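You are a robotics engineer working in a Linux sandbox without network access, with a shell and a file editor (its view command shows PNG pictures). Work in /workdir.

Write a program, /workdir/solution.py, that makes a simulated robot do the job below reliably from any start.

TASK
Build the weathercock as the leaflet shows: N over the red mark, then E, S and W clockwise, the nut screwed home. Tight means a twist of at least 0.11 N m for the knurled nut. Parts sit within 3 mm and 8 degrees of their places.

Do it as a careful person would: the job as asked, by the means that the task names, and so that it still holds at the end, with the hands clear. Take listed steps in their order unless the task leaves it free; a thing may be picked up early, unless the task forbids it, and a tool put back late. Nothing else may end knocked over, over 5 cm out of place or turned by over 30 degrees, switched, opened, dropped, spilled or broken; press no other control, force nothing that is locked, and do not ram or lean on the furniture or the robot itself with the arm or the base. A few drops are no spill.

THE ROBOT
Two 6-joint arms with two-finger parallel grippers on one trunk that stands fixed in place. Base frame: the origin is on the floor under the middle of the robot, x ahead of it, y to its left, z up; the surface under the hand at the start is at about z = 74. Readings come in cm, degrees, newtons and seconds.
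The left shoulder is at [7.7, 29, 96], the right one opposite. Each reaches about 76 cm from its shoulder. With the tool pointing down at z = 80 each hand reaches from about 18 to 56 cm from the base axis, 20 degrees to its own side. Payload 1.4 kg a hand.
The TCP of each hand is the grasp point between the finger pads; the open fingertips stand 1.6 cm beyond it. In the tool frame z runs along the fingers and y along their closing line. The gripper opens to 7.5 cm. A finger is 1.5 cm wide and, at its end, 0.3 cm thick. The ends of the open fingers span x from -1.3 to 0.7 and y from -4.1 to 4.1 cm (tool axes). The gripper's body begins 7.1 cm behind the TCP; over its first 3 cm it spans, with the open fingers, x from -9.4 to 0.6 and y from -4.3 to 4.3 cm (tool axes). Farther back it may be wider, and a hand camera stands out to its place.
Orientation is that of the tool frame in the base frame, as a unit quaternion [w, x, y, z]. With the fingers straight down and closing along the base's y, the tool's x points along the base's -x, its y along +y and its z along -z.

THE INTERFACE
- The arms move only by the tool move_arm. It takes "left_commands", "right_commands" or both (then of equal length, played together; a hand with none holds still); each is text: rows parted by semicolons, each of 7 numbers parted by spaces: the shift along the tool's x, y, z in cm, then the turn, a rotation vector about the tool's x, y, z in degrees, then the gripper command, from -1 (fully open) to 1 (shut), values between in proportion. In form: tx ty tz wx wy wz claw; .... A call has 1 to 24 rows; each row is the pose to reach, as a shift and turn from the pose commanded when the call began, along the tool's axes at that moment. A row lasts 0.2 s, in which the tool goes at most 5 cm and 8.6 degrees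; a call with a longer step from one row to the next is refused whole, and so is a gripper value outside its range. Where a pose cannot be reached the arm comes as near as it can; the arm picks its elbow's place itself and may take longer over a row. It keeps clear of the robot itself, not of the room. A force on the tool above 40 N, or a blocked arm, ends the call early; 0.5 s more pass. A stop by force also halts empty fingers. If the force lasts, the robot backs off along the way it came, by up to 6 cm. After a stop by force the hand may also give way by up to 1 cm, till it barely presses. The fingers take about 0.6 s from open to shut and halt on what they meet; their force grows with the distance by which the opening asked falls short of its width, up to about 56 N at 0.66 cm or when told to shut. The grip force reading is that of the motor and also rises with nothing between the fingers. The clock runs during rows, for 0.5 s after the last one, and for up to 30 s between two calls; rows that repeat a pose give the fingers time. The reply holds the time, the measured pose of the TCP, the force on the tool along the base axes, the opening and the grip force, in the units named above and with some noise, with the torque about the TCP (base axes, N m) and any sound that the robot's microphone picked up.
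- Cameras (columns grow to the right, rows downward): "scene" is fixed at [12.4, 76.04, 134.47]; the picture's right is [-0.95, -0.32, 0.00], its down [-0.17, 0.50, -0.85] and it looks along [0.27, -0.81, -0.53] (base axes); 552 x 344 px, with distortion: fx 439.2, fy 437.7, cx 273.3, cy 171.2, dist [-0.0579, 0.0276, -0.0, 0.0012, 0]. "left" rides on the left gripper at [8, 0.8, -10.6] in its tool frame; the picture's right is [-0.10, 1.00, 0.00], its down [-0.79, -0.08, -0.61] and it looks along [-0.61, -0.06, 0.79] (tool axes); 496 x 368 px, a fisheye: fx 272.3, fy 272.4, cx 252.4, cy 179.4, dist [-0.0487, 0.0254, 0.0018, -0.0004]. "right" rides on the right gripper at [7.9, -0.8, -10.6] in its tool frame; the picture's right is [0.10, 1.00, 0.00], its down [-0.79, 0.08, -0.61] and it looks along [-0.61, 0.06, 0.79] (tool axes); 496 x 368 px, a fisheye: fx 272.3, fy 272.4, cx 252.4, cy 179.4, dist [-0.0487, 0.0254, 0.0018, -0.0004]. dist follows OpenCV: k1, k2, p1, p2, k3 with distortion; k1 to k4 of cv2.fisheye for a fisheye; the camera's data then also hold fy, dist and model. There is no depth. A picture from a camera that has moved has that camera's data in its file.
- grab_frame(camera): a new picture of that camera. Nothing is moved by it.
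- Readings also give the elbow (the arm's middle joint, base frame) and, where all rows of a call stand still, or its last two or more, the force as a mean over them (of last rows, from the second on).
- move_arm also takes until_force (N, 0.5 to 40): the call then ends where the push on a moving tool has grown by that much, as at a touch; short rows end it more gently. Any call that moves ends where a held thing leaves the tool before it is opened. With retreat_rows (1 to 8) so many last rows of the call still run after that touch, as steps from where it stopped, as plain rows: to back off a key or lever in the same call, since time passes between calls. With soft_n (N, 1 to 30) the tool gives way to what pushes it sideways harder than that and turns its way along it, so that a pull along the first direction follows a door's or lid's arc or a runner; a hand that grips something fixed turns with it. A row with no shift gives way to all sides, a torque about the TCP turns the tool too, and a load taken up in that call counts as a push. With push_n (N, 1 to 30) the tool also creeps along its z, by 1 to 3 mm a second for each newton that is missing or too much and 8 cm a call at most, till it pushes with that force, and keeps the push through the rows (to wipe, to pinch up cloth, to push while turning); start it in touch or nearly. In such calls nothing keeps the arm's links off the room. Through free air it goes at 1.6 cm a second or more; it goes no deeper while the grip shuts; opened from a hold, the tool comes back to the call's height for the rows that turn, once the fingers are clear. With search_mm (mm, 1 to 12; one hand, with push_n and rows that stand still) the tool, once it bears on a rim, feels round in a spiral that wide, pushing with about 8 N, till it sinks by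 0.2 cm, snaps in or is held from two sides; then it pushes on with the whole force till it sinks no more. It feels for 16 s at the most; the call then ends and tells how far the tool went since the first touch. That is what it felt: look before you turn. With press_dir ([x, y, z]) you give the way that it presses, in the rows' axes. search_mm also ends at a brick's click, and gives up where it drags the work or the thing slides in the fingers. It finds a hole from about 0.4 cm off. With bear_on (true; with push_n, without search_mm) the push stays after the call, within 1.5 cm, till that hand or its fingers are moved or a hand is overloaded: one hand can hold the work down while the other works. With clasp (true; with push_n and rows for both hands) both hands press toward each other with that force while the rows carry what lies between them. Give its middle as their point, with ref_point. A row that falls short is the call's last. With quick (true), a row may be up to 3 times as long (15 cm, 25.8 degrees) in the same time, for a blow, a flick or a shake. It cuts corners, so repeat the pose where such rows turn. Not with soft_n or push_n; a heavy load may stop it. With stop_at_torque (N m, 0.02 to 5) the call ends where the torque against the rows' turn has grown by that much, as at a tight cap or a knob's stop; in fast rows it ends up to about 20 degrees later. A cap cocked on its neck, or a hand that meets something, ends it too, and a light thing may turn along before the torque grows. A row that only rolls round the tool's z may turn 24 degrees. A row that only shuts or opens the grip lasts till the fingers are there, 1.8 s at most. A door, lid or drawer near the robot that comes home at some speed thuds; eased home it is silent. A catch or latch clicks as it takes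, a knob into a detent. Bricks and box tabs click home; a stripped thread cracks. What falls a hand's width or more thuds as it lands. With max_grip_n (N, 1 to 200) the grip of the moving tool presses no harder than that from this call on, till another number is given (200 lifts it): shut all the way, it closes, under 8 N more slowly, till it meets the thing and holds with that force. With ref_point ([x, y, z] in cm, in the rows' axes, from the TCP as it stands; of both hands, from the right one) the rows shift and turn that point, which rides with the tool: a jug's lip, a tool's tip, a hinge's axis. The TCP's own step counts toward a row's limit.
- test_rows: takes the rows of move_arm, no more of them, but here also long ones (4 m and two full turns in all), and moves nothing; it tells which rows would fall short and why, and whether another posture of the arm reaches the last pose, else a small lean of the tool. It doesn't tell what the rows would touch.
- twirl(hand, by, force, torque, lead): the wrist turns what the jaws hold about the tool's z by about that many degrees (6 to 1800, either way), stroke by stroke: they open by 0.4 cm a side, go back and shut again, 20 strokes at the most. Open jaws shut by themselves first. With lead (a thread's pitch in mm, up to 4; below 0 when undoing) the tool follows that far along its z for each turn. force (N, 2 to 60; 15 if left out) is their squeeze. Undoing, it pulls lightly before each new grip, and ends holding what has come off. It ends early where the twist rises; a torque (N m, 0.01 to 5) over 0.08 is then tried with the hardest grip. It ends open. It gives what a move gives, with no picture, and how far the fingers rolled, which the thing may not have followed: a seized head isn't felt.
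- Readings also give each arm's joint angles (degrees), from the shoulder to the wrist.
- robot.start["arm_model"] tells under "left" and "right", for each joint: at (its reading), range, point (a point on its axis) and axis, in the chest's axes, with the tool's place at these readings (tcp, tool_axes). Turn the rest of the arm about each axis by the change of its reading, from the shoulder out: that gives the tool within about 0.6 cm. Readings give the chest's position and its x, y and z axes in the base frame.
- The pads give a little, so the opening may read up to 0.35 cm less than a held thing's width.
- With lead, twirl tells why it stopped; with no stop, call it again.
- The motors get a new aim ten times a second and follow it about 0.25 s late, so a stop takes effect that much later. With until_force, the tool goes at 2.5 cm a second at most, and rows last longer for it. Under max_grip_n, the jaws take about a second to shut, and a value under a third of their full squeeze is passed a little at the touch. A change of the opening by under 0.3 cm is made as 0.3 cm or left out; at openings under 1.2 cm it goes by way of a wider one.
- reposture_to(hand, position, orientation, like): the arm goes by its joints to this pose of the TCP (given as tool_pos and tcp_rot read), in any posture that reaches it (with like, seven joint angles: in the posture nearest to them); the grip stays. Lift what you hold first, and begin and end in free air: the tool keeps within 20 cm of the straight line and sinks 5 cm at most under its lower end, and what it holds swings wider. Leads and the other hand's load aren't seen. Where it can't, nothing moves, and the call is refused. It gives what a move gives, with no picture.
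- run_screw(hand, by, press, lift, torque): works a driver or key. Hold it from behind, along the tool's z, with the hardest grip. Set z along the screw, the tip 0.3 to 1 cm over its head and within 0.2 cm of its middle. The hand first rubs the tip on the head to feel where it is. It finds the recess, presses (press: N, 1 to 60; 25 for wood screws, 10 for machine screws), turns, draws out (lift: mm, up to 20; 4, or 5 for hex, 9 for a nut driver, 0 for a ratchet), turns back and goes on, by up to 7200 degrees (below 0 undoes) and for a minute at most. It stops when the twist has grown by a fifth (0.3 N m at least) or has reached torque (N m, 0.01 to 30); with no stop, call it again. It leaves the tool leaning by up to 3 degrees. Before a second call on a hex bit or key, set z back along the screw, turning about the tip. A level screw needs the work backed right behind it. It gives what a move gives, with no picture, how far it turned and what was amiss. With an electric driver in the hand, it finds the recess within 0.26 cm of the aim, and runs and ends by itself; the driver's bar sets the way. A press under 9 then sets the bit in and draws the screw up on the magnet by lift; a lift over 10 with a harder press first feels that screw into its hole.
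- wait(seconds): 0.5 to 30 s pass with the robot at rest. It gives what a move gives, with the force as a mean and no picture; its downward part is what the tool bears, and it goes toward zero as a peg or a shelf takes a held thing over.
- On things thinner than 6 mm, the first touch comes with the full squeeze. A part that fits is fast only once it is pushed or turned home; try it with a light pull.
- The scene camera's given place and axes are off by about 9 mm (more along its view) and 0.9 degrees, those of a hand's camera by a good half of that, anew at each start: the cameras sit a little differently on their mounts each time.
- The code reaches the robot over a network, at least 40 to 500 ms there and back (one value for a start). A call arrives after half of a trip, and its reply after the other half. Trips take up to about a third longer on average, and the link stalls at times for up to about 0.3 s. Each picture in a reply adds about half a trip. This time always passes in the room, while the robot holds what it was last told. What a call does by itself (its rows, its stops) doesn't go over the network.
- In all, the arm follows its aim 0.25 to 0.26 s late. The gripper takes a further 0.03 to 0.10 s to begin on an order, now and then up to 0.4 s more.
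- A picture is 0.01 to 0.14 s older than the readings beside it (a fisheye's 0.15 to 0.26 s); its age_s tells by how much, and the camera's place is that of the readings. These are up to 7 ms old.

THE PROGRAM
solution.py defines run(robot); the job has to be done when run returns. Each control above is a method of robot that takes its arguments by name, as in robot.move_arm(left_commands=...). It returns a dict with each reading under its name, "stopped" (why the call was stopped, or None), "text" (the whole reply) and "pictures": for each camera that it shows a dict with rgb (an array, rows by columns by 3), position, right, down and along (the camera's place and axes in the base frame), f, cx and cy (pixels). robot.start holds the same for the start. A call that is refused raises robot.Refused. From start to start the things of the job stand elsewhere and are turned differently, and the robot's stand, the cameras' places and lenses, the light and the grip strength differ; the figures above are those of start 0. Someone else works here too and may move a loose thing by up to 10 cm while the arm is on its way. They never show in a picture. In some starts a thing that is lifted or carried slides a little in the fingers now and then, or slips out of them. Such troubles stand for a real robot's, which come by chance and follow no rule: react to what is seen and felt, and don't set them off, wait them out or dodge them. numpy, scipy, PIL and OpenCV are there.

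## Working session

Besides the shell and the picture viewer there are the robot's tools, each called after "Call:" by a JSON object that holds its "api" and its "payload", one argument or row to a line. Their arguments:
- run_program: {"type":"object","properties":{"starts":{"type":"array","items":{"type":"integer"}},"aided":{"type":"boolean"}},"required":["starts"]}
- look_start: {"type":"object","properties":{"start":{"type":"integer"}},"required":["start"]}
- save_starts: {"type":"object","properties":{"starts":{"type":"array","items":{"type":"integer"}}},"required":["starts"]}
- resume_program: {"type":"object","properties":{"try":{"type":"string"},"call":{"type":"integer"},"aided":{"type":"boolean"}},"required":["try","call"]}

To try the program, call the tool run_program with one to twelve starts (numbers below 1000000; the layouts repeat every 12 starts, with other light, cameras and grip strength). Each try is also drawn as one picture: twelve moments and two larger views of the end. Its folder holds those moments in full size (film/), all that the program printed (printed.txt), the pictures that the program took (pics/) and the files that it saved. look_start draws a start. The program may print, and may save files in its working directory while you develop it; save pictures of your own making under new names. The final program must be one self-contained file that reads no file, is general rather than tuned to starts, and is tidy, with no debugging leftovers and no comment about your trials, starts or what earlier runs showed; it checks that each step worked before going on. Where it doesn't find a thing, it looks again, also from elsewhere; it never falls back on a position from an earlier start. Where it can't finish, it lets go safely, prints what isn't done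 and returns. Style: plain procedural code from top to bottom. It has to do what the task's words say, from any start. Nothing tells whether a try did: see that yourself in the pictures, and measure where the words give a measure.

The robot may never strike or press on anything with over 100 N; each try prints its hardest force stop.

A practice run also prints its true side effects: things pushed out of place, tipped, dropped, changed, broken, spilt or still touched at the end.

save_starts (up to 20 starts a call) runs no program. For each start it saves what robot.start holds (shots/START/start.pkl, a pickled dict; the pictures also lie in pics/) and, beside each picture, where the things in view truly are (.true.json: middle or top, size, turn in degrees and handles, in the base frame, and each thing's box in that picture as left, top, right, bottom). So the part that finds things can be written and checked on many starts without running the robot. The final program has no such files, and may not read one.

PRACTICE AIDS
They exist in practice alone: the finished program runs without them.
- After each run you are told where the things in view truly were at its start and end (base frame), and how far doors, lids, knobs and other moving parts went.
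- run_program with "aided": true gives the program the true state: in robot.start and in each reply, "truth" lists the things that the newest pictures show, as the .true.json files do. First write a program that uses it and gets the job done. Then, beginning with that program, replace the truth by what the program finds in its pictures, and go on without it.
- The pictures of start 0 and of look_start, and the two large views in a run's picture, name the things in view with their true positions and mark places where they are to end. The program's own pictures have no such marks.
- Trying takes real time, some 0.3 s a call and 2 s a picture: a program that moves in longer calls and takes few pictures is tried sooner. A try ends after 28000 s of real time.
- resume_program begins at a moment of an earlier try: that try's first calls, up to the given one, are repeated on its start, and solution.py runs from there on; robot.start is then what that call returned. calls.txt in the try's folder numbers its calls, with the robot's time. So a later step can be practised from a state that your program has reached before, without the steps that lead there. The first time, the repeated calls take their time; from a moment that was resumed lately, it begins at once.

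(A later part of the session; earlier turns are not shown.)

```bash
cd /workdir; cat src/f_fitting.py src/g_paths.py src/k_looking.py
```

```text
# ---------------------------------------------------------------- fitting shapes to pictures

JOINT_PLAY = np.array([0.1, 0.05, 0.05, 0.07, 0.07, 0.12])
things = {}


def thing_pose(thing, stances):
    """A thing's pose in the base frame. It is kept in the frame of the tool that holds it or the thing that it is on."""
    if thing["on"]:
        return thing_pose(things[thing["on"]], stances) @ thing["pose"]
    return stances[thing["hand"]]["frames"][6] @ thing["pose"] if thing["hand"] else thing["pose"]


def place_of(thing):
    return thing_pose(thing, stances_now())


def bearers(thing):
    """The thing and those that it is built onto."""
    return [thing] + (bearers(things[thing["on"]]) if thing["on"] else [])


def robot_pieces(stances):
    pieces = []
    for stance in stances.values():
        pieces.append((gripper(stance["gap"]), stance["frames"][6]))
        pieces += [(shape, stance["frames"][k]) for k, shape in LINKS.items()]
    return pieces


def first_hits(scene, eye, points):
    """For the rays from the eye through points: where they first meet a shape (1 at the point), and its material."""
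    nearest, material = np.full(len(points), np.inf), np.full(len(points), "", "U6")
    ways = unit(points - eye)
    for shape, pose in scene:
        middle = carry(pose, shape["middle"]) - eye
        near = np.flatnonzero(length(middle - np.maximum(ways @ middle, 0)[:, None] * ways) < shape["radius"])
        if len(near):
            normals = shape["planes"][:, :3] @ pose[:3, :3].T
            closing = normals @ (points[near] - eye).T + 1e-9
            meet = -(normals @ (eye - pose[:3, 3]) + shape["planes"][:, 3])[:, None] / closing
            enter = np.maximum.reduceat(np.where(closing < 0, meet, -np.inf), shape["first"])
            leave = np.minimum.reduceat(np.where(closing > 0, meet, np.inf), shape["first"])
            enter[(enter > leave) | (enter < 0.02)] = np.inf
            closer = enter.min(0) < nearest[near]
            nearest[near[closer]] = enter.min(0)[closer]
            material[near[closer]] = shape["material"][enter.argmin(0)[closer]]
    return nearest, material


def in_picture(view, pixels, border=8):
    lens = view["lens"]
    inside = (pixels > border) & (pixels < np.subtract(lens["size"], border + 1))
    return inside.all(-1) & (length(pixels - lens["middle"]) < 1.0 * lens["focus"][0])


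def outline(shape, pose, view, scene):
    """Points on the shape's visible outlines (in its frame), the outward ways in the picture, and the materials."""
    eye, edges = carry(inverse(pose), view["camera"][:3, 3]), shape["edges"]
    facing = np.einsum("nkd,nd->nk", edges[:, 2:], eye - edges[:, 0]) > 0
    chosen = np.flatnonzero(facing[:, 0] != facing[:, 1])
    spans = length(np.cross(unit(edges[chosen, 0] - eye), unit(edges[chosen, 1] - eye))) * view["lens"]["focus"][0]
    ends = np.cumsum(spans)
    at = np.arange(1.0, ends[-1], max(2.0, ends[-1] / 400))
    k = np.searchsorted(ends, at)
    a, b, left, right = edges[chosen[k]].transpose(1, 0, 2)
    points = b + (a - b) * ((ends[k] - at) / spans[k])[:, None]
    depth, material = length(points - eye), shape["material"][shape["edge piece"][chosen[k]]]
    out = unit(np.cross(a - eye, b - eye))
    out *= (np.sign((out * (left + right)).sum(1)) * depth / view["lens"]["focus"][0])[:, None]
    pixels, ahead, aside = project(view, carry(pose, [points, points + 0.02 * unit(b - a), points + out]))
    ways = unit(ahead - pixels)[:, ::-1] * (1, -1)
    ways *= np.sign((ways * (aside - pixels)).sum(1))[:, None]
    reach, met = first_hits(scene, view["camera"][:3, 3], carry(pose, np.vstack([points - 0.5 * out, points + 1.5 * out])))
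    (inner, outer), (inner_met, outer_met) = reach.reshape(2, -1), met.reshape(2, -1)
    good = in_picture(view, pixels) & (inner_met == material) & (abs(inner - 1) * depth < 1.0)
    good &= (outer_met != material) & ((1 - outer) * depth < 0.6)
    return points[good], ways[good], material[good]


CONTRAST = {"black": (-0.8, -1.6, -0.8), "hole": (-1.6, -0.8, 0), "gold": (0.8, 1.6, -2.4), "copper": (3.2, -1.8, -1.4),
            "red": (3, -2, -1), "white": (2.4, 1.2, 0), "wood": (3, 0, -3), "steel": (0, 0, 0), "stand": (0, 0, 0)}


def find_edges(view, pixels, ways, material, search):
    """The three likeliest edges across each point of an outline: how far out they lie, and how well they suit."""
    offsets = np.arange(-search - 2, search + 2.1, 0.5)
    lines = pixels[:, None] + offsets[:, None] * ways[:, None]
    along = 0.7 * ways[:, None, ::-1] * (1, -1)
    colour = sum(sample(view["image"], lines + side * along) for side in (-1, 0, 1)) / 3
    slope = length(colour[:, 2:] - colour[:, :-2])
    before, here, after = slope[:, 2:-4], slope[:, 3:-3], slope[:, 4:-2]
    tint = np.log(colour + 12)
    step = tint[:, 1:-7] - tint[:, 7:-1]
    suits = np.einsum("nkc,nc->nk", step, np.array([CONTRAST[name] for name in material]))
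    suits = np.where((material == "steel")[:, None], 2 * length(step), suits)
    suits = np.clip(suits, 0, 1) * here / (here + 0.25 * here.max(1, keepdims=True) + 3) * 1.3
    suits *= (here > before) & (here >= after)
    places = offsets[4:-4] + 0.25 * (before - after) / np.minimum(before + after - 2 * here, -1e-6)
    best = np.argsort(-suits, 1)[:, :3]
    suits = np.take_along_axis(suits, best, 1)
    return np.take_along_axis(places, best, 1) * (suits > 0), suits


def scene_of(view, others):
    """All shapes, with their poses, that may hide something in a view."""
    return robot_pieces(view["stances"]) + [(thing["shape"], thing_pose(thing, view["stances"])) for thing in others]


def trace(view, thing, scene, search):
    """The thing's outline in a view with the edges found near it, or None if none of it shows."""
    pose = thing_pose(thing, view["stances"])
    if carry(inverse(view["camera"]) @ pose, thing["shape"]["middle"])[2] < 0:
        return None
    points, ways, material = outline(thing["shape"], pose, view, scene)
    if len(points) < 4:
        return None
    pixels = project(view, carry(pose, points))
    places, suits = find_edges(view, pixels, ways, material, search)
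    return {"view": view, "thing": thing, "points": points, "ways": ways, "material": material,
            "edges": places + (pixels * ways).sum(1)[:, None], "suits": suits}


def trace_misses(found):
    """How far the found edges lie from the outline, and how the outline moves with a shift of its points."""
    view, ways = found["view"], found["ways"]
    points = carry(thing_pose(found["thing"], view["stances"]), found["points"])
    across = (project(view, points + np.vstack([np.zeros(3), 0.001 * np.eye(3)])[:, None]) * ways).sum(2)
    return found["edges"] - across[0][:, None], points, (across[1:] - across[0]).T / 0.001


def support(traces):
    """The share of outline points that lie on a suiting edge."""
    if not traces:
        return 0.0
    return np.concatenate([(np.exp(-0.5 * (trace_misses(found)[0] / 0.9) ** 2) * np.minimum(1, 2 * found["suits"])).max(1)
                           for found in traces]).mean()


def fit(fitted, views, others=(), searches=(8, 4, 3), play=True):
    """Moves things, within their spreads, till their outlines lie on the edges in the views.

    A thing's spread holds the shifts and turns that it may make, as columns, in its own frame about its "pivot".
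    What is built onto it goes along. With play, the arms' joints may give a little in each view too.
    Each thing is told its "support" and how many outline points "showed".
    """
    stances = list({id(stance): stance for view in views for stance in view["stances"].values()}.values()) * play
    column = {id(item): 6 * k for k, item in enumerate(fitted + stances)}
    state = np.concatenate([np.zeros(6 * len(fitted))] + [stance["play"] / JOINT_PLAY for stance in stances])
    starts = [thing["pose"] @ shift(*thing["pivot"]) for thing in fitted]
    every = fitted + [thing for thing in others if id(thing) not in column]
    movers = {id(thing): [bearer for bearer in bearers(thing) if id(bearer) in column] for thing in every}
    for search in searches:
        scenes = [scene_of(view, every) for view in views]
        traces = [found for view, scene in zip(views, scenes) for thing in every
                  if movers[id(thing)] and (found := trace(view, thing, scene, search))]
        for scale in np.geomspace(max(0.8, search / 2), 0.8 if search == searches[-1] else max(0.8, search / 5), 5):
            normal, pull = np.eye(len(state)), -state
            for found in traces:
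                view, thing = found["view"], found["thing"]
                misses, points, slopes = trace_misses(found)
                shares = found["suits"] * np.exp(-0.5 * (misses / scale) ** 2)
                weight = shares.sum(1) / (shares.sum(1) + 0.15)
                miss = (shares * misses).sum(1) / (shares.sum(1) + 1e-9)
                moves = np.zeros((len(points), len(state)))
                for mover in movers[id(thing)]:
                    pose = thing_pose(mover, view["stances"])
                    turns = np.radians(np.cross(points - carry(pose, mover["pivot"]), slopes))
                    moves[:, column[id(mover)]:][:, :6] = np.c_[slopes @ pose[:3, :3], turns @ pose[:3, :3]] @ mover["spread"]
                for hand, sign in ((view["hand"], -1), (thing["hand"], 1)):
                    if hand and play:
                        stance = view["stances"][hand]
                        joints = np.c_[slopes, np.radians(np.cross(points, slopes))] @ jacobian(hand, stance["frames"], 0)
                        moves[:, column[id(stance)]:][:, :6] += sign * joints * JOINT_PLAY
                weight /= (1.2 * scale) ** 2 * (1 + len(points) / 150)
                normal += moves.T * weight @ moves
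                pull = pull + moves.T @ (weight * miss)
            state = state + np.linalg.solve(normal, pull)
            for thing, start, values in zip(fitted, starts, state.reshape(-1, 6)):
                thing["pose"] = start @ twist(thing["spread"] @ values) @ shift(*-thing["pivot"])
            for stance, values in zip(stances, state.reshape(-1, 6)[len(fitted):]):
                stance["play"] = values * JOINT_PLAY
            for view in views * play:
                place_view(view)
    for thing in fitted:
        own = [found for found in traces if any(mover is thing for mover in movers[id(found["thing"])])]
        thing.update(support=support(own), showed=sum(len(found["points"]) for found in own))
    return traces


def new_thing(name, pose, hand=None):
    return {"name": name, "shape": SHAPES[name], "pose": pose, "hand": hand, "on": None,
            "pivot": SHAPES[name]["middle"], "spread": np.zeros((6, 6))}


def loosen(thing, shifts, turns):
    """Sets how far a fit may shift and turn the thing, along the axes of the frame that it is kept in."""
    thing["spread"] = np.kron(np.eye(2), thing["pose"][:3, :3].T) * np.r_[np.ones(3) * shifts, np.ones(3) * turns]
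    return thing


# ---------------------------------------------------------------- keeping clear

PARKED = np.array([-35.0, -15, 110, 60, 90, 0])
SWEEP = np.radians([65, 70, 52, 28, 22, 14])
MARGIN = 2.5
chance = np.random.default_rng(1)


def held_by(hand):
    return next((thing for thing in things.values() if thing["hand"] == hand), None)


def obstacles_for(hand):
    """The shapes, with their poses, that an arm has to keep clear of."""
    return ([(thing["shape"], place_of(thing)) for thing in things.values() if thing["hand"] != hand] + [(TRUNK, np.eye(4))]
            + [(padded(shape), pose) for shape, pose in robot_pieces({OTHER[hand]: arms[OTHER[hand]]["stance"]})])


def padded(shape):
    """A shape that stands for one with a centimetre more all round."""
    return {**shape, "planes": shape["planes"] - (0, 0, 0, 1), "skin": skin(shape), "radius": shape["radius"] + 1}


def separation(movers, obstacles, enough=8.0):
    """The least distance between two lists of shapes with their poses, as far as it is less than enough."""
    middles = np.array([carry(pose, shape["middle"]) for shape, pose in obstacles])
    radii = np.array([shape["radius"] for shape, _ in obstacles])
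    for mover in movers:
        apart = length(middles - carry(mover[1], mover[0]["middle"])) - radii - mover[0]["radius"]
        for k in np.flatnonzero(apart < enough):
            (small, small_pose), (large, large_pose) = sorted([mover, obstacles[k]], key=lambda item: item[0]["radius"])
            pose = inverse(large_pose) @ small_pose
            if outside(large, carry(pose, small["middle"][None]))[0] < enough + small["radius"]:
                enough = min(enough, outside(large, carry(pose, skin(small))).min())
    return enough


def height_of(shape, pose):
    """How far a shape's lowest corner is above the table."""
    return (shape["corners"] @ pose[2, :3]).min() + pose[2, 3] - TABLE


def clearance(hand, q, obstacles, gap=None, load=None, floor=True):
    """How far the arm at readings q, with its load (shape and pose in the tool's frame), is from touching."""
    frames = arms[hand]["stand"] @ chain(hand, q + arms[hand]["offset"])
    movers = [(gripper(arms[hand]["gap"] if gap is None else gap), frames[6])]
    movers += [(load[0], frames[6] @ load[1])] if load else []
    least = separation(movers, [(LINKS[1], frames[1])], min(height_of(*mover) for mover in movers) if floor else 8.0)
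    return separation(movers + [(LINKS[k], frames[k]) for k in (2, 3)], obstacles, min(least, 8.0))


def find_path(hand, goal):
    """Corners of a clear way through the joints to the goal, or None. Near its ends it may pass closer to things."""
    start, obstacles, held = arms[hand]["q"], obstacles_for(hand), held_by(hand)
    load = held and (held["shape"], held["pose"])
    ends = [(q, clearance(hand, q, obstacles, load=load) - 0.2) for q in (start, goal)]

    def free(a, b):
        span, done = abs(b - a) @ SWEEP, 0.0
        while done < span:
            q = a + (b - a) * done / span
            needed = min([MARGIN] + [room + 0.08 * abs(q - end) @ SWEEP for end, room in ends])
            spare = clearance(hand, q, obstacles, load=load) - needed
            if spare < 0:
                return False
            done += 1.5 * spare + 1.5
        return True

    trees = [[[start]], [[goal]]]
    if free(start, goal):
        return [start, goal]
    for attempt in range(1500):
        own, other = trees[attempt % 2], trees[1 - attempt % 2]
        wish = start + (goal - start) * chance.random() + (chance.normal(size=6) - (0, 0.7, 0, 0, 0, 0)) * (8 + attempt / 15)
        branch = min(own, key=lambda path: abs(path[-1] - wish) @ SWEEP)
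        q = branch[-1] + (wish - branch[-1]) * min(1, 25 / (abs(wish - branch[-1]) @ SWEEP))
        if joint_room(hand, q) > 2 and free(q, branch[-1]):
            own.append(branch + [q])
            meeting = min(other, key=lambda path: abs(path[-1] - q) @ SWEEP)
            if free(q, meeting[-1]):
                path = (own[-1] + meeting[::-1])[::1 - 2 * (attempt % 2)]
                corners = [0]
                while corners[-1] < len(path) - 1:
                    first = corners[-1]
                    corners.append(next(k for k in range(len(path) - 1, first, -1)
                                        if k == first + 1 or free(path[first], path[k])))
                return [path[k] for k in corners]
    return None


def travel(hand, goal):
    """Takes the arm to the joint readings by a clear way, sending the other arm off first if it is in the way."""
    if clearance(hand, goal, obstacles_for(hand)[-4:]) < min(MARGIN, clearance(hand, goal, [(TRUNK, np.eye(4))])):
        park(OTHER[hand])
    corners = find_path(hand, goal)
    if corners is None:
        raise Failed("no clear way for the %s arm" % hand)
    take_stance(hand, np.zeros(6))
    path = []
    for a, b in zip(corners, corners[1:]):
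        count = 2 + math.ceil(max(abs(b - a).max() / 5, abs(b - a) @ SWEEP / 6))
        path += [a + (b - a) * share for share in eased(count)]
    follow(hand, path)
    learn_bias(hand, 0.6)


def park(hand):
    if abs(arms[hand]["q"] - PARKED).max() > 3:
        travel(hand, PARKED)


# ---------------------------------------------------------------- looking closely

def viewpoints(hand, target, distances):
    """Tool poses all round a point that have it in the picture, well clear of the fingers."""
    cameras = [tool_pose(target, azimuth, tilt, roll) @ shift(0, 0, -distance) @ turn("x", -14) @ inverse(arms[hand]["mount"])
               for azimuth in range(0, 360, 20) for tilt in (12, 30, 45, 60, 72) for roll in range(0, 360, 45)
               for distance in distances]
    return np.array(cameras)


def observe(hand, points, eyes=(), shun=(), distances=(16, 20, 25, 32)):
    """Takes the hand's camera to where it shows the points well, from another side than the eyes.

    The arm keeps away from the shapes in shun as well.
    """
    target, held = points.mean(0), held_by(hand)
    poses = viewpoints(hand, target, distances)
    readings = rough_readings(hand, poses)
    rays = (poses @ arms[hand]["mount"])[:, :3, 3] - target
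    costs = length(rays) + abs(readings - arms[hand]["q"]).max(1) / 15
    for eye in eyes:
        costs *= 1 + 1.5 * (unit(rays) @ unit(eye - target)) ** 2
    obstacles, found = obstacles_for(hand) + list(shun), []
    scene = robot_pieces({OTHER[hand]: arms[OTHER[hand]]["stance"]}) + [
        (thing["shape"], place_of(thing)) for thing in things.values() if thing["hand"] != hand]
    for k in np.argsort(costs):
        if len(found) > 40 or found and costs[k] > min(found)[0]:
            break
        if joint_room(hand, readings[k]) > 4 and clearance(
                hand, readings[k], obstacles, load=held and (held["shape"], held["pose"])) > MARGIN + 0.5:
            shown = np.mean(first_hits(scene, target + rays[k], points)[0] > 1 - 0.4 / length(rays[k]))
            found.append((costs[k] / (0.25 + shown), k))
    if not found:
        raise Failed("the %s camera finds no place to look from" % hand)
    travel(hand, readings[min(found)[1]])
```

```bash
cd /workdir; cat src/h_calibration.py src/i_finding.py
```

```text
# ---------------------------------------------------------------- calibration

MAP_CORNER, MAP_STEP, MAP_SIZE = np.array([12.0, -70.0]), 0.125, (1120, 656)
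ARM_SPREAD = np.r_[[3.0] * 6, 0.01, 0.02, 0.04, 0.2, 0.3, 0.2, 0.01, 0.01, 0.01, 0.07, 0.07, 0.05, [0.35] * 3, [0.8] * 3]
STAND_SPREAD = np.array([0.001, 0.001, 1.0, 1.0, 1.0, 0.001])
SURVEY = [(29, -14, 116, 48, 100, 7), (67, -11, 144, -10, 142, 108), (1, 46, 41, 73, 94, 100), (3, 3, 140, -11, 30, 111),
          (-70, 4, 125, 76, 40, 57), (23, 44, 40, 75, 88, 4), (43, 42, 47, 60, 91, 12), (55, -6, 146, -10, 148, -84),
          (30, 26, 91, 74, 139, -85), (51, 19, 111, 78, 158, 9), (24, 27, 71, 79, 100, -96), (9, -4, 109, 54, 67, -107),
          (-32, 3, 135, -23, 51, -107)]


def map_points(cells, height=TABLE):
    """The places of cells (column, row) of the table's map."""
    flat = MAP_CORNER + MAP_STEP * np.asarray(cells, float)[..., ::-1]
    return np.concatenate([flat, np.full(flat.shape[:-1] + (1,), height)], -1)


def map_pixels(view, height=TABLE):
    """For each cell of the map its pixel in the view, and whether the view shows it well."""
    points = map_points(np.dstack(np.meshgrid(np.arange(3.5, MAP_SIZE[0], 8), np.arange(3.5, MAP_SIZE[1], 8))), height)
    rays = points - view["camera"][:3, 3]
    good = ((length(rays) < 65) & (unit(rays)[..., 2] < -0.35)).astype(np.uint8)
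    pixels = cv2.resize(project(view, points).astype(np.float32), MAP_SIZE, interpolation=cv2.INTER_LINEAR)
    good = cv2.resize(good, MAP_SIZE, interpolation=cv2.INTER_NEAREST)
    return pixels, (good > 0) & (sample(view["clear"], pixels) > 0)


def table_grain(view):
    """The view laid flat on the table: its fine pattern, where that is valid, and where the table is bare."""
    pixels, good = map_pixels(view)
    colour = np.log(cv2.remap(view["rgb"], pixels, None, cv2.INTER_CUBIC).astype(np.float32) + 12)
    smooth = cv2.blur(colour, (7, 7))
    usual = np.median(smooth[good][::7], 0) if good.any() else np.zeros(3)
    off = smooth - usual.astype(np.float32)
    foreign = (abs(off[..., 0] - off[..., 2]) > 0.25) | (abs(off[..., 1]) > 0.6)
    grain = colour[..., 0] - cv2.blur(cv2.blur(colour[..., 0], (13, 13)), (13, 13))
    return (grain, cv2.erode(good.astype(np.uint8), np.ones((25, 25), np.uint8), borderValue=0) > 0,
            cv2.dilate(foreign.astype(np.uint8), np.ones((27, 27), np.uint8)) == 0)


def grain_spots(grain, good, bare, lines):
    """The most telling spot in each patch of the map, and how well it is fixed in each direction.

    Plain lines count only if asked for and only on the bare table.
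    """
    smooth = cv2.GaussianBlur(grain, (0, 0), 1)
    along_x, along_y = np.gradient(smooth)
    xx, xy, yy = (cv2.GaussianBlur(product, (0, 0), 4) for product in (along_x ** 2, along_x * along_y, along_y ** 2))
    mean, half = (xx + yy) / 2, np.hypot((xx - yy) / 2, xy)
    worth = good * np.where(bare & lines, mean - 0.9 * half, (mean - half) * (half < 0.8 * mean))
    spots = []
    for top, left in itertools.product(range(0, MAP_SIZE[1], 28), range(0, MAP_SIZE[0], 28)):
        _, best, _, (x, y) = cv2.minMaxLoc(worth[top:top + 28, left:left + 28])
        if best > 1e-5:
            x, y = x + left, y + top
            patch = np.stack([part[max(0, y - 10):y + 11, max(0, x - 10):x + 11].ravel() for part in (along_x, along_y)])
            strength, ways = np.linalg.eigh(patch @ patch.T)
            share = strength[0] / strength[1]
            spots.append((x, y, ways.T * [[math.sqrt(share) * (share > 0.08)], [1]]))
    return spots


def best_match(patch, window, firm):
    """How far from the window's middle the patch fits, or None if no place stands out."""
    scores = cv2.matchTemplate(window, patch, cv2.TM_CCOEFF_NORMED)
    half = len(scores) // 2
    if not firm[0].any():
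        sideways = np.tensordot([-firm[1, 1], firm[1, 0]], np.mgrid[-half:half + 1, -half:half + 1], 1)
        scores[abs(sideways) > 1.5] -= 1
    _, best, _, (x, y) = cv2.minMaxLoc(scores)
    if best < 0.75 or min(x, y) < 1 or max(x, y) > 2 * half - 1:
        return None
    scores[max(0, y - 3):y + 4, max(0, x - 3):x + 4] = -1
    if scores.max() > best - 0.08:
        return None
    found = window[y:y + 21, x:x + 21]
    patch, found = ((part - part.mean()) / part.std() for part in (patch, found))
    slopes = np.stack([part.ravel() for part in np.gradient((patch + found) / 2)], 1)
    normal = slopes.T @ slopes
    fine = np.linalg.solve(normal + 0.01 * np.trace(normal) * np.eye(2), slopes.T @ (patch - found).ravel())
    return np.array([x, y]) - half + np.clip(fine[::-1], -1, 1)


def match_grain(views, search, across):
    """Pairs of pixels in two views that show the same spot on the table or on a thing that lies there."""
    flats = [table_grain(view) for view in views]
    reach, matches, bare_spots = 10 + search, {}, []
    for i, (grain, good, bare) in enumerate(flats):
        for x, y, firm in grain_spots(grain, good, bare, search < 12):
            if min(x, y, MAP_SIZE[0] - 1 - x, MAP_SIZE[1] - 1 - y) < reach:
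                continue
            bare_spots.append(bare[y, x])
            for j, (other, other_good, _) in enumerate(flats):
                if j != i and other_good[y, x] and (across or views[j]["hand"] == views[i]["hand"]):
                    off = best_match(grain[y - 10:y + 11, x - 10:x + 11],
                                     other[y - reach:y + reach + 1, x - reach:x + reach + 1], firm)
                    if off is not None and other_good[y + round(off[1]), x + round(off[0])]:
                        matches.setdefault((i, j), []).append(((x, y), (x, y) + off, len(bare_spots) - 1, firm))
    for (i, j), found in matches.items():
        first, second, spot, firm = (np.array(column) for column in zip(*found))
        matches[i, j] = project(views[i], map_points(first)), project(views[j], map_points(second)), spot, firm
    return matches, np.array(bare_spots)


def spot_moves(view, pixels, heights):
    """The spots behind pixels, and how they move with the camera's shift and turn."""
    spots = cast(view, pixels, TABLE + heights)
    rays = spots - view["camera"][:3, 3]
    flat = np.eye(3)[:2] - (rays[:, :2] / rays[:, 2:])[:, :, None] * [0, 0, 1]
    return spots[:, :2], np.concatenate([flat, np.radians(np.cross(rays[:, None], flat))], 2)


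def calibration_moves(views):
    """How each camera moves with its arm's 24 constants, with the robot's stand and with the play of its joints."""
    moves = np.zeros((6 * len(views), 54 + 6 * len(views)))
    for i, view in enumerate(views):
        hand, eye, rows = view["hand"], view["camera"][:3, 3], slice(6 * i, 6 * i + 6)
        stance = view["stances"][hand]
        joints, torque = jacobian(hand, stance["frames"], eye), weight_torque(hand, stance["q"])
        first = 24 * HANDS.index(hand)
        moves[rows, first:first + 24] = np.hstack([joints, joints * torque, joints * np.tanh(torque / 0.03),
                                                   np.kron(np.eye(2), view["camera"][:3, :3])])
        moves[rows, 48:54] = np.eye(6)
        moves[6 * i:6 * i + 3, 51:54] = np.radians(np.cross(np.eye(3), eye - (0, 0, TABLE))).T
        moves[rows, 54 + 6 * i:60 + 6 * i] = joints
    return moves


def adjust(views, matches, bare, state, coarse):
    """Fits the arms' constants so that the matched spots fall together; gives the share of them that does."""
    spread = np.r_[ARM_SPREAD, ARM_SPREAD, STAND_SPREAD, np.tile(JOINT_PLAY, len(views))]
    heights, count = np.zeros(len(bare)), 6 * len(views)
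    for scale in np.r_[np.geomspace(coarse, 0.04, 12), [0.04] * 4]:
        normal, pull, misses = np.zeros((count, count)), np.zeros(count), []
        coupling = np.zeros((len(bare), count))
        own = np.where(bare, 1 / scale ** 2 / (1 + (heights / 0.15) ** 2) ** 2, 0) + 0.2
        own_pull = -own * heights
        for (i, j), (first, second, spot, firm) in matches.items():
            a, a_moves = spot_moves(views[i], first, heights[spot])
            b, b_moves = spot_moves(views[j], second, heights[spot])
            miss = firm @ (a - b)[:, :, None]
            misses.append(length(miss[:, :, 0]))
            weight = (1 / (1 + (misses[-1] / scale) ** 2) / (2 * scale))[:, None, None]
            miss, moves = weight * miss, weight * firm @ np.concatenate([a_moves, -b_moves], 2)
            lift = -moves[:, :, 2:3] - moves[:, :, 8:9]
            index = np.r_[6 * i:6 * i + 6, 6 * j:6 * j + 6]
            normal[np.ix_(index, index)] += np.einsum("nka,nkb->ab", moves, moves)
            pull[index] -= (moves * miss).sum((0, 1))
            coupling[np.ix_(spot, index)] += (lift * moves).sum(1)
            own[spot] += (lift ** 2).sum((1, 2))
            own_pull[spot] -= (lift * miss).sum((1, 2))
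        normal -= coupling.T / own @ coupling
        pull -= coupling.T @ (own_pull / own)
        moves = calibration_moves(views)
        step = np.linalg.solve(moves.T @ normal @ moves + np.diag(spread ** -2), moves.T @ pull - state / spread ** 2)
        heights = np.clip(heights + (own_pull - coupling @ (moves @ step)) / own, -3, 10)
        state += step
        for arm, change in zip(arms.values(), step[:48].reshape(2, 4, 6)):
            arm["offset"] += change[0]
            arm["flex"] += change[1]
            arm["slack"] += change[2]
            arm["mount"] = arm["mount"] @ twist(change[3])
            arm["stand"] = about((0, 0, TABLE), twist(step[48:54])) @ arm["stand"]
        for view, play in zip(views, state[54:].reshape(-1, 6)):
            view["stances"][view["hand"]]["play"] = play
            place_view(view)
    return np.mean(np.concatenate(misses) < 0.06)


def clear_pixels(view):
    """A mask of the pixels that the robot itself does not cover."""
    columns, rows = view["lens"]["size"]
    rays = to_rays(view["lens"], np.dstack(np.meshgrid(np.arange(1.5, columns, 4), np.arange(1.5, rows, 4))))
    reach, _ = first_hits(robot_pieces(view["stances"]), view["camera"][:3, 3], carry(view["camera"], 30 * rays.reshape(-1, 3)))
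    clear = np.isinf(reach).reshape(rays.shape[:2]) & (rays[..., 2] > 0.5)
    return cv2.erode(cv2.resize(clear.astype(np.uint8), (columns, rows)), np.ones((13, 13), np.uint8))


def align_fingers(hand, views):
    """The table cannot tell a turn of the last joint from one of the camera about it; the fingers' outline can."""
    fingers = {**new_thing("nut", np.eye(4), hand), "shape": fingers_shape(arms[hand]["gap"]), "pivot": -WRIST_TO_TOOL[:3, 3]}
    fit([loosen(fingers, 0, (0, 0, 2))], [view for view in views if view["hand"] == hand], play=False)
    arms[hand]["offset"][5] -= SIDE[hand] * untwist(fingers["pose"])[5]
    arms[hand]["mount"] = inverse(fingers["pose"]) @ arms[hand]["mount"]


def look_round(scatter=0.0):
    """Views of the whole table from many postures, high above anything on it; scatter varies the postures."""
    things["unknown"] = new_thing("unknown", shift(0, 0, TABLE))
    views = []
    try:
        for hand in HANDS:
            park(OTHER[hand])
            for usual in SURVEY:
                q = usual + scatter * chance.uniform(-1, 1, 6)
                safe = joint_room(hand, q) > 5 and clearance(hand, q, obstacles_for(hand)) > MARGIN
                travel(hand, q if safe else np.array(usual, float))
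                views.append(look(hand))
                views[-1]["clear"] = clear_pixels(views[-1])
    finally:
        del things["unknown"]
    return views


def calibrate(views):
    """Works out from views of the table where the hands and their cameras truly are."""
    state = np.zeros(54 + 6 * len(views))
    for search, across, coarse in ((24, False, 3), (32, True, 3), (10, True, 0.3)):
        share = adjust(views, *match_grain(views, search, across), state, coarse)
    if share < 0.4:
        raise Failed("the views of the table do not agree, so the arms are not calibrated")
    for hand in HANDS:
        align_fingers(hand, views)
        take_stance(hand, np.zeros(6))
    for view in views:
        place_view(view)


# ---------------------------------------------------------------- finding things on the table

COLOURS = {"table": ((-0.01, -0.01, 0), (0.05, 0.06, 0.25)), "shadow": ((-0.07, -0.09, -0.6), (0.05, 0.06, 0.4)),
           "black": ((0.12, 0.07, -1.0), (0.05, 0.06, 0.35)), "gold": ((0.3, 0.95, -0.1), (0.12, 0.28, 0.45)),
           "copper": ((0.66, 0.53, -0.8), (0.15, 0.15, 0.5)), "white": ((0.1, 0.12, 0.5), (0.05, 0.06, 0.18)),
           "red": ((1.0, 0.18, -0.5), (0.2, 0.12, 0.3)), "wood": ((0.21, 0.33, 0.3), (0.07, 0.08, 0.3))}
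LAYERS = np.array([0.3, 0.8, 1.4, 2.1, 3.0, 4.2, 6.0, 8.0])
CELL = 3 * MAP_STEP
UNDERSIDES = {"base": (0, 0, -1), "top": (0, 0, 1), "back": (0, -1, 0), "front": (0, 1, 0), "end": (-1, 0, 0)}
PARTS = ["large ball", "hub", "N", "E", "S", "W", "small ball", "ring", "arrow", "nut", "cockerel"]
ROUND = ("large ball", "small ball", "ring", "nut")


def rest_pose(name, underside):
    """How a thing lies on the table with that side down, its middle over the origin."""
    shape = SHAPES[name]
    faces = ConvexHull(shape["corners"]).equations
    face = max(faces, key=lambda face: face[:3] @ UNDERSIDES[underside] / -(face[:3] @ shape["middle"] + face[3]))
    pose = np.eye(4)
    pose[:3, :3] = Rotation.align_vectors([(0, 0, -1)], [face[:3]])[0].as_matrix()
    pose[:3, 3] = *-carry(pose, shape["middle"])[:2], TABLE - face[3]
    return pose


def materials_of(view, colours):
    """For an array of a view's colours how likely each material is, judged against the colour of the table."""
    if "usual" not in view:
        spots = map_points(np.dstack(np.meshgrid(np.arange(100, 1020, 8), np.arange(80, 520, 8))))
        pixels = project(view, spots)
        shown = in_picture(view, pixels) & (sample(clear_pixels(view), pixels) > 0)
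        view["usual"] = np.median(sample(view["image"], pixels)[shown], 0) if shown.sum() > 200 else (115, 125, 140)
    tint = np.log((colours + 12) / np.add(view["usual"], 12)) @ np.array([(1, -1, 0), (0, 1, -1), (0, 1, 0)]).T
    odds = np.stack([(1 + (((tint - mean) / spread) ** 2).sum(-1) / 6) ** -5 for mean, spread in COLOURS.values()], -1)
    return (odds / (odds.sum(-1, keepdims=True) + 0.001)).astype(np.float32)


def material_cells(views):
    """How surely each cell above the table holds each material: bare table speaks against it, other things less so."""
    places, votes = map_points(np.dstack(np.meshgrid(*(np.arange(1, size, 3) for size in MAP_SIZE)))), 0
    for view in views:
        likely, layers = materials_of(view, cv2.GaussianBlur(view["image"], (0, 0), 0.6)), []
        near = (30 / length(places - view["camera"][:3, 3])).astype(np.float32) ** 3
        for height in LAYERS:
            pixels, good = (grid[1::3, 1::3] for grid in map_pixels(view, TABLE + height))
            layers.append(sample(likely, pixels) * (good * near)[..., None])
        votes = votes + np.array(layers)
    total = votes.sum(3, keepdims=True)
    against = 0.75 * votes[..., :2].sum(3, keepdims=True) + 0.25 * total + 0.05
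    return votes / (against + 0.75 * votes)


def rub_out(cells, thing):
    """Takes a thing that is known out of the cells."""
    layer, row, column = np.nonzero(cells[..., 2:].max(3) > 0.15)
    points = map_points(np.c_[column, row] * 3 + 1) + np.outer(LAYERS[layer], (0, 0, 1))
    points = carry(inverse(place_of(thing)), points)
    near = np.flatnonzero(length(points - thing["shape"]["middle"]) < thing["shape"]["radius"] + 1)
    near = near[outside(thing["shape"], points[near]) < 0.5]
    cells[layer[near], row[near], column[near]] = 0


def probes(name, rest):
    """Points in and just outside a resting thing, each with its layer, its material's number and its weight."""
    shape = SHAPES[name]
    corners = carry(rest, shape["corners"])
    layers = chance.choice(np.flatnonzero(LAYERS < corners[:, 2].max() - TABLE + 1), 12000)
    points = np.c_[chance.uniform(corners.min(0)[:2] - 1.5, corners.max(0)[:2] + 1.5, (12000, 2)), TABLE + LAYERS[layers]]
    beyond = np.maximum.reduceat(shape["planes"][:, :3] @ carry(inverse(rest), points).T + shape["planes"][:, 3:], shape["first"])
    chosen, weights, kinds = [], [], []
    for kind in sorted(set(shape["material"]) & set(COLOURS)):
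        own = beyond[shape["material"] == kind].min(0)
        for group, weight in ((own < 0.05, 1), ((beyond.min(0) > 0.4) & (own < 1.2), -0.7)):
            members = np.flatnonzero(group)[:120]
            chosen += list(members)
            weights += [weight / len(members) for _ in members]
            kinds += [list(COLOURS).index(kind)] * len(members)
    return points[chosen, :2], layers[chosen], np.array(kinds), np.array(weights) / len(set(kinds))


def likely_poses(name, undersides, cells, count=4):
    """The poses on the table in which a thing best explains the cells, with their scores."""
    found = []
    for underside in undersides:
        rest = rest_pose(name, underside)
        points, layers, kinds, weights = probes(name, rest)
        inner = np.flatnonzero((weights > 0) & (kinds == np.bincount(kinds[weights > 0]).argmax()))
        anchor = inner[length(points[inner]).argmin()]
        seeds = np.argwhere(cells[layers[anchor], :, :, kinds[anchor]] > 0.35)
        seeds = seeds[::1 + len(seeds) // 2500]
        yaws = range(-30, 31, 3) if name == "leaflet" else [0] if name in ROUND and underside == "base" else range(0, 360, 6)
        for yaw in yaws:
            spots = seeds[:, None] + np.rint((points - points[anchor]) @ turn("z", yaw)[:2, :2].T / CELL).astype(int)
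            rows, columns = np.clip(spots, 0, np.subtract(cells.shape[1:3], 1)).transpose(2, 0, 1)
            scores = cells[layers, rows, columns, kinds] @ weights
            for k in np.argsort(-scores)[:40]:
                found.append((scores[k], shift(*map_points(seeds[k, ::-1] * 3 + 1, 0)) @ turn("z", yaw)
                              @ shift(*-points[anchor]) @ rest))
    best = []
    for score, pose in sorted(found, key=lambda item: -item[0])[:600]:
        if len(best) < count and all(max(np.divide(gap_between(pose, other), (1.5, 25))) > 1 for _, other in best):
            best.append((score, pose))
    return best


def share_seen(view, points, scene):
    """The share of points that a view shows with nothing in front."""
    eye = view["camera"][:3, 3]
    return np.mean(in_picture(view, project(view, points), 15) & (first_hits(scene, eye, points)[0] > 0.99))


def sample_points(thing):
    points = skin(thing["shape"])
    return carry(place_of(thing), points[::1 + len(points) // 25])


def best_views(thing, views, count=8):
    others, points = [other for other in things.values() if other["name"] != thing["name"]], sample_points(thing)
    return sorted(views, key=lambda view: length(view["camera"][:3, 3] - points.mean(0))
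                  / (0.01 + share_seen(view, points, scene_of(view, others))))[:count]


def on_table(thing, shifts=0.5, yaw=6.0):
    """Lets a fit move the thing as it might lie on the table."""
    return loosen(thing, (shifts, shifts, 0.03), np.r_[[0.8 / thing["shape"]["radius"]] * 2, yaw])


def likeness(thing, views):
    """How well the pictures show the thing's brightest material just where it should be, from -1 to 1."""
    kind = next(kind for kind in ("red", "gold", "copper", "white", "wood") if kind in thing["shape"]["material"])
    others = [other for other in things.values() if other["name"] != thing["name"]]
    corners = np.vstack([piece for piece, made in zip(thing["shape"]["pieces"], thing["shape"]["material"]) if made == kind])
    expected, seen = [], []
    for view in views:
        eye, pose = view["camera"][:3, 3], thing_pose(thing, view["stances"])
        box = project(view, carry(pose, corners))
        step = max(1, np.ptp(box, axis=0).max() / 50)
        pixels = np.dstack(np.meshgrid(*(np.arange(low - 3 * step, high + 3 * step, step) for low, high in zip(box.min(0), box.max(0)))))
        ends = carry(view["camera"], to_rays(view["lens"], pixels).reshape(-1, 3) * length(carry(pose, corners.mean(0)) - eye))
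        own, made = first_hits([(thing["shape"], pose)], eye, ends)
        other, other_made = first_hits(scene_of(view, others), eye, ends)
        valid = in_picture(view, pixels).ravel() & (other > np.minimum(own, 1.05)) & ((other_made != kind) | (own < other))
        expected.append(cv2.GaussianBlur((made == kind).reshape(pixels.shape[:2]).astype(float), (0, 0), 0.6).ravel()[valid])
        seen.append(materials_of(view, sample(view["image"], pixels))[..., list(COLOURS).index(kind)].ravel()[valid])
    expected, seen = np.concatenate(expected), np.concatenate(seen)
    return np.corrcoef(expected, seen + 0.02 * chance.normal(size=len(seen)))[0, 1] if expected.sum() > 10 else 0.0


def is_lost(thing):
    return place_of(thing)[2, 3] < 0


def lose(name):
    """Notes that a thing's place is not known."""
    things[name] = new_thing(name, shift(0, 0, -1000))


def worth(thing, views):
    """How well a thing that was just fitted to the views suits them."""
    return thing["support"] + 2 * likeness(thing, views)


def find(names, undersides, cells, views):
    """Finds those of some things of like build that are lost, the surest first."""
    names, found = [name for name in names if is_lost(things[name])], []
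    for name in names:
        for score, pose in likely_poses(name, undersides, cells, 2 + 2 * len(names) + len(undersides) // 2):
            thing = on_table(new_thing(name, pose), 0.3 + SHAPES[name]["radius"] / 15)
            chosen = best_views(thing, views)
            fit([thing], chosen, things.values(), (24, 12, 6, 3) if name == "leaflet" else (8, 4, 3), play=False)
            found.append((score + worth(thing, chosen), thing))
    for score, thing in sorted(found, key=lambda item: -item[0]):
        middles = [carry(other["pose"], other["pivot"]) for other in [thing] + [things[name] for name in names]]
        if is_lost(things[thing["name"]]) and length(np.array(middles[1:]) - middles[0]).min() > 1.5 and score > 1.2:
            things[thing["name"]] = thing
            rub_out(cells, thing)
            say("found", thing["name"], middles[0], "%.2f" % score, truth_all(thing["name"]))  # DBG


def survey(views):
    """Makes sure of the things that are known, and looks for the others."""
    cells = material_cells(views)
    for name, thing in list(things.items()):
        if not is_lost(thing) and not thing["on"]:
            chosen = best_views(thing, views)
            fit([on_table(thing, 0.2, 3)], chosen, things.values(), play=False)
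            say("known", name, "%.2f" % worth(thing, chosen))  # DBG
            if worth(thing, chosen) < 1.2:
                lose(name)
    for thing in things.values():
        rub_out(cells, thing)
    for name in ("foot", "leaflet", "rack", "hub", "arrow", "cockerel", "large ball", "small ball"):
        find([name], ["base"], cells, views)
    find(LETTERS, ["back", "front", "base"], cells, views)
    for name in ("nut", "ring"):
        find([name], ["base"], cells, views)
```

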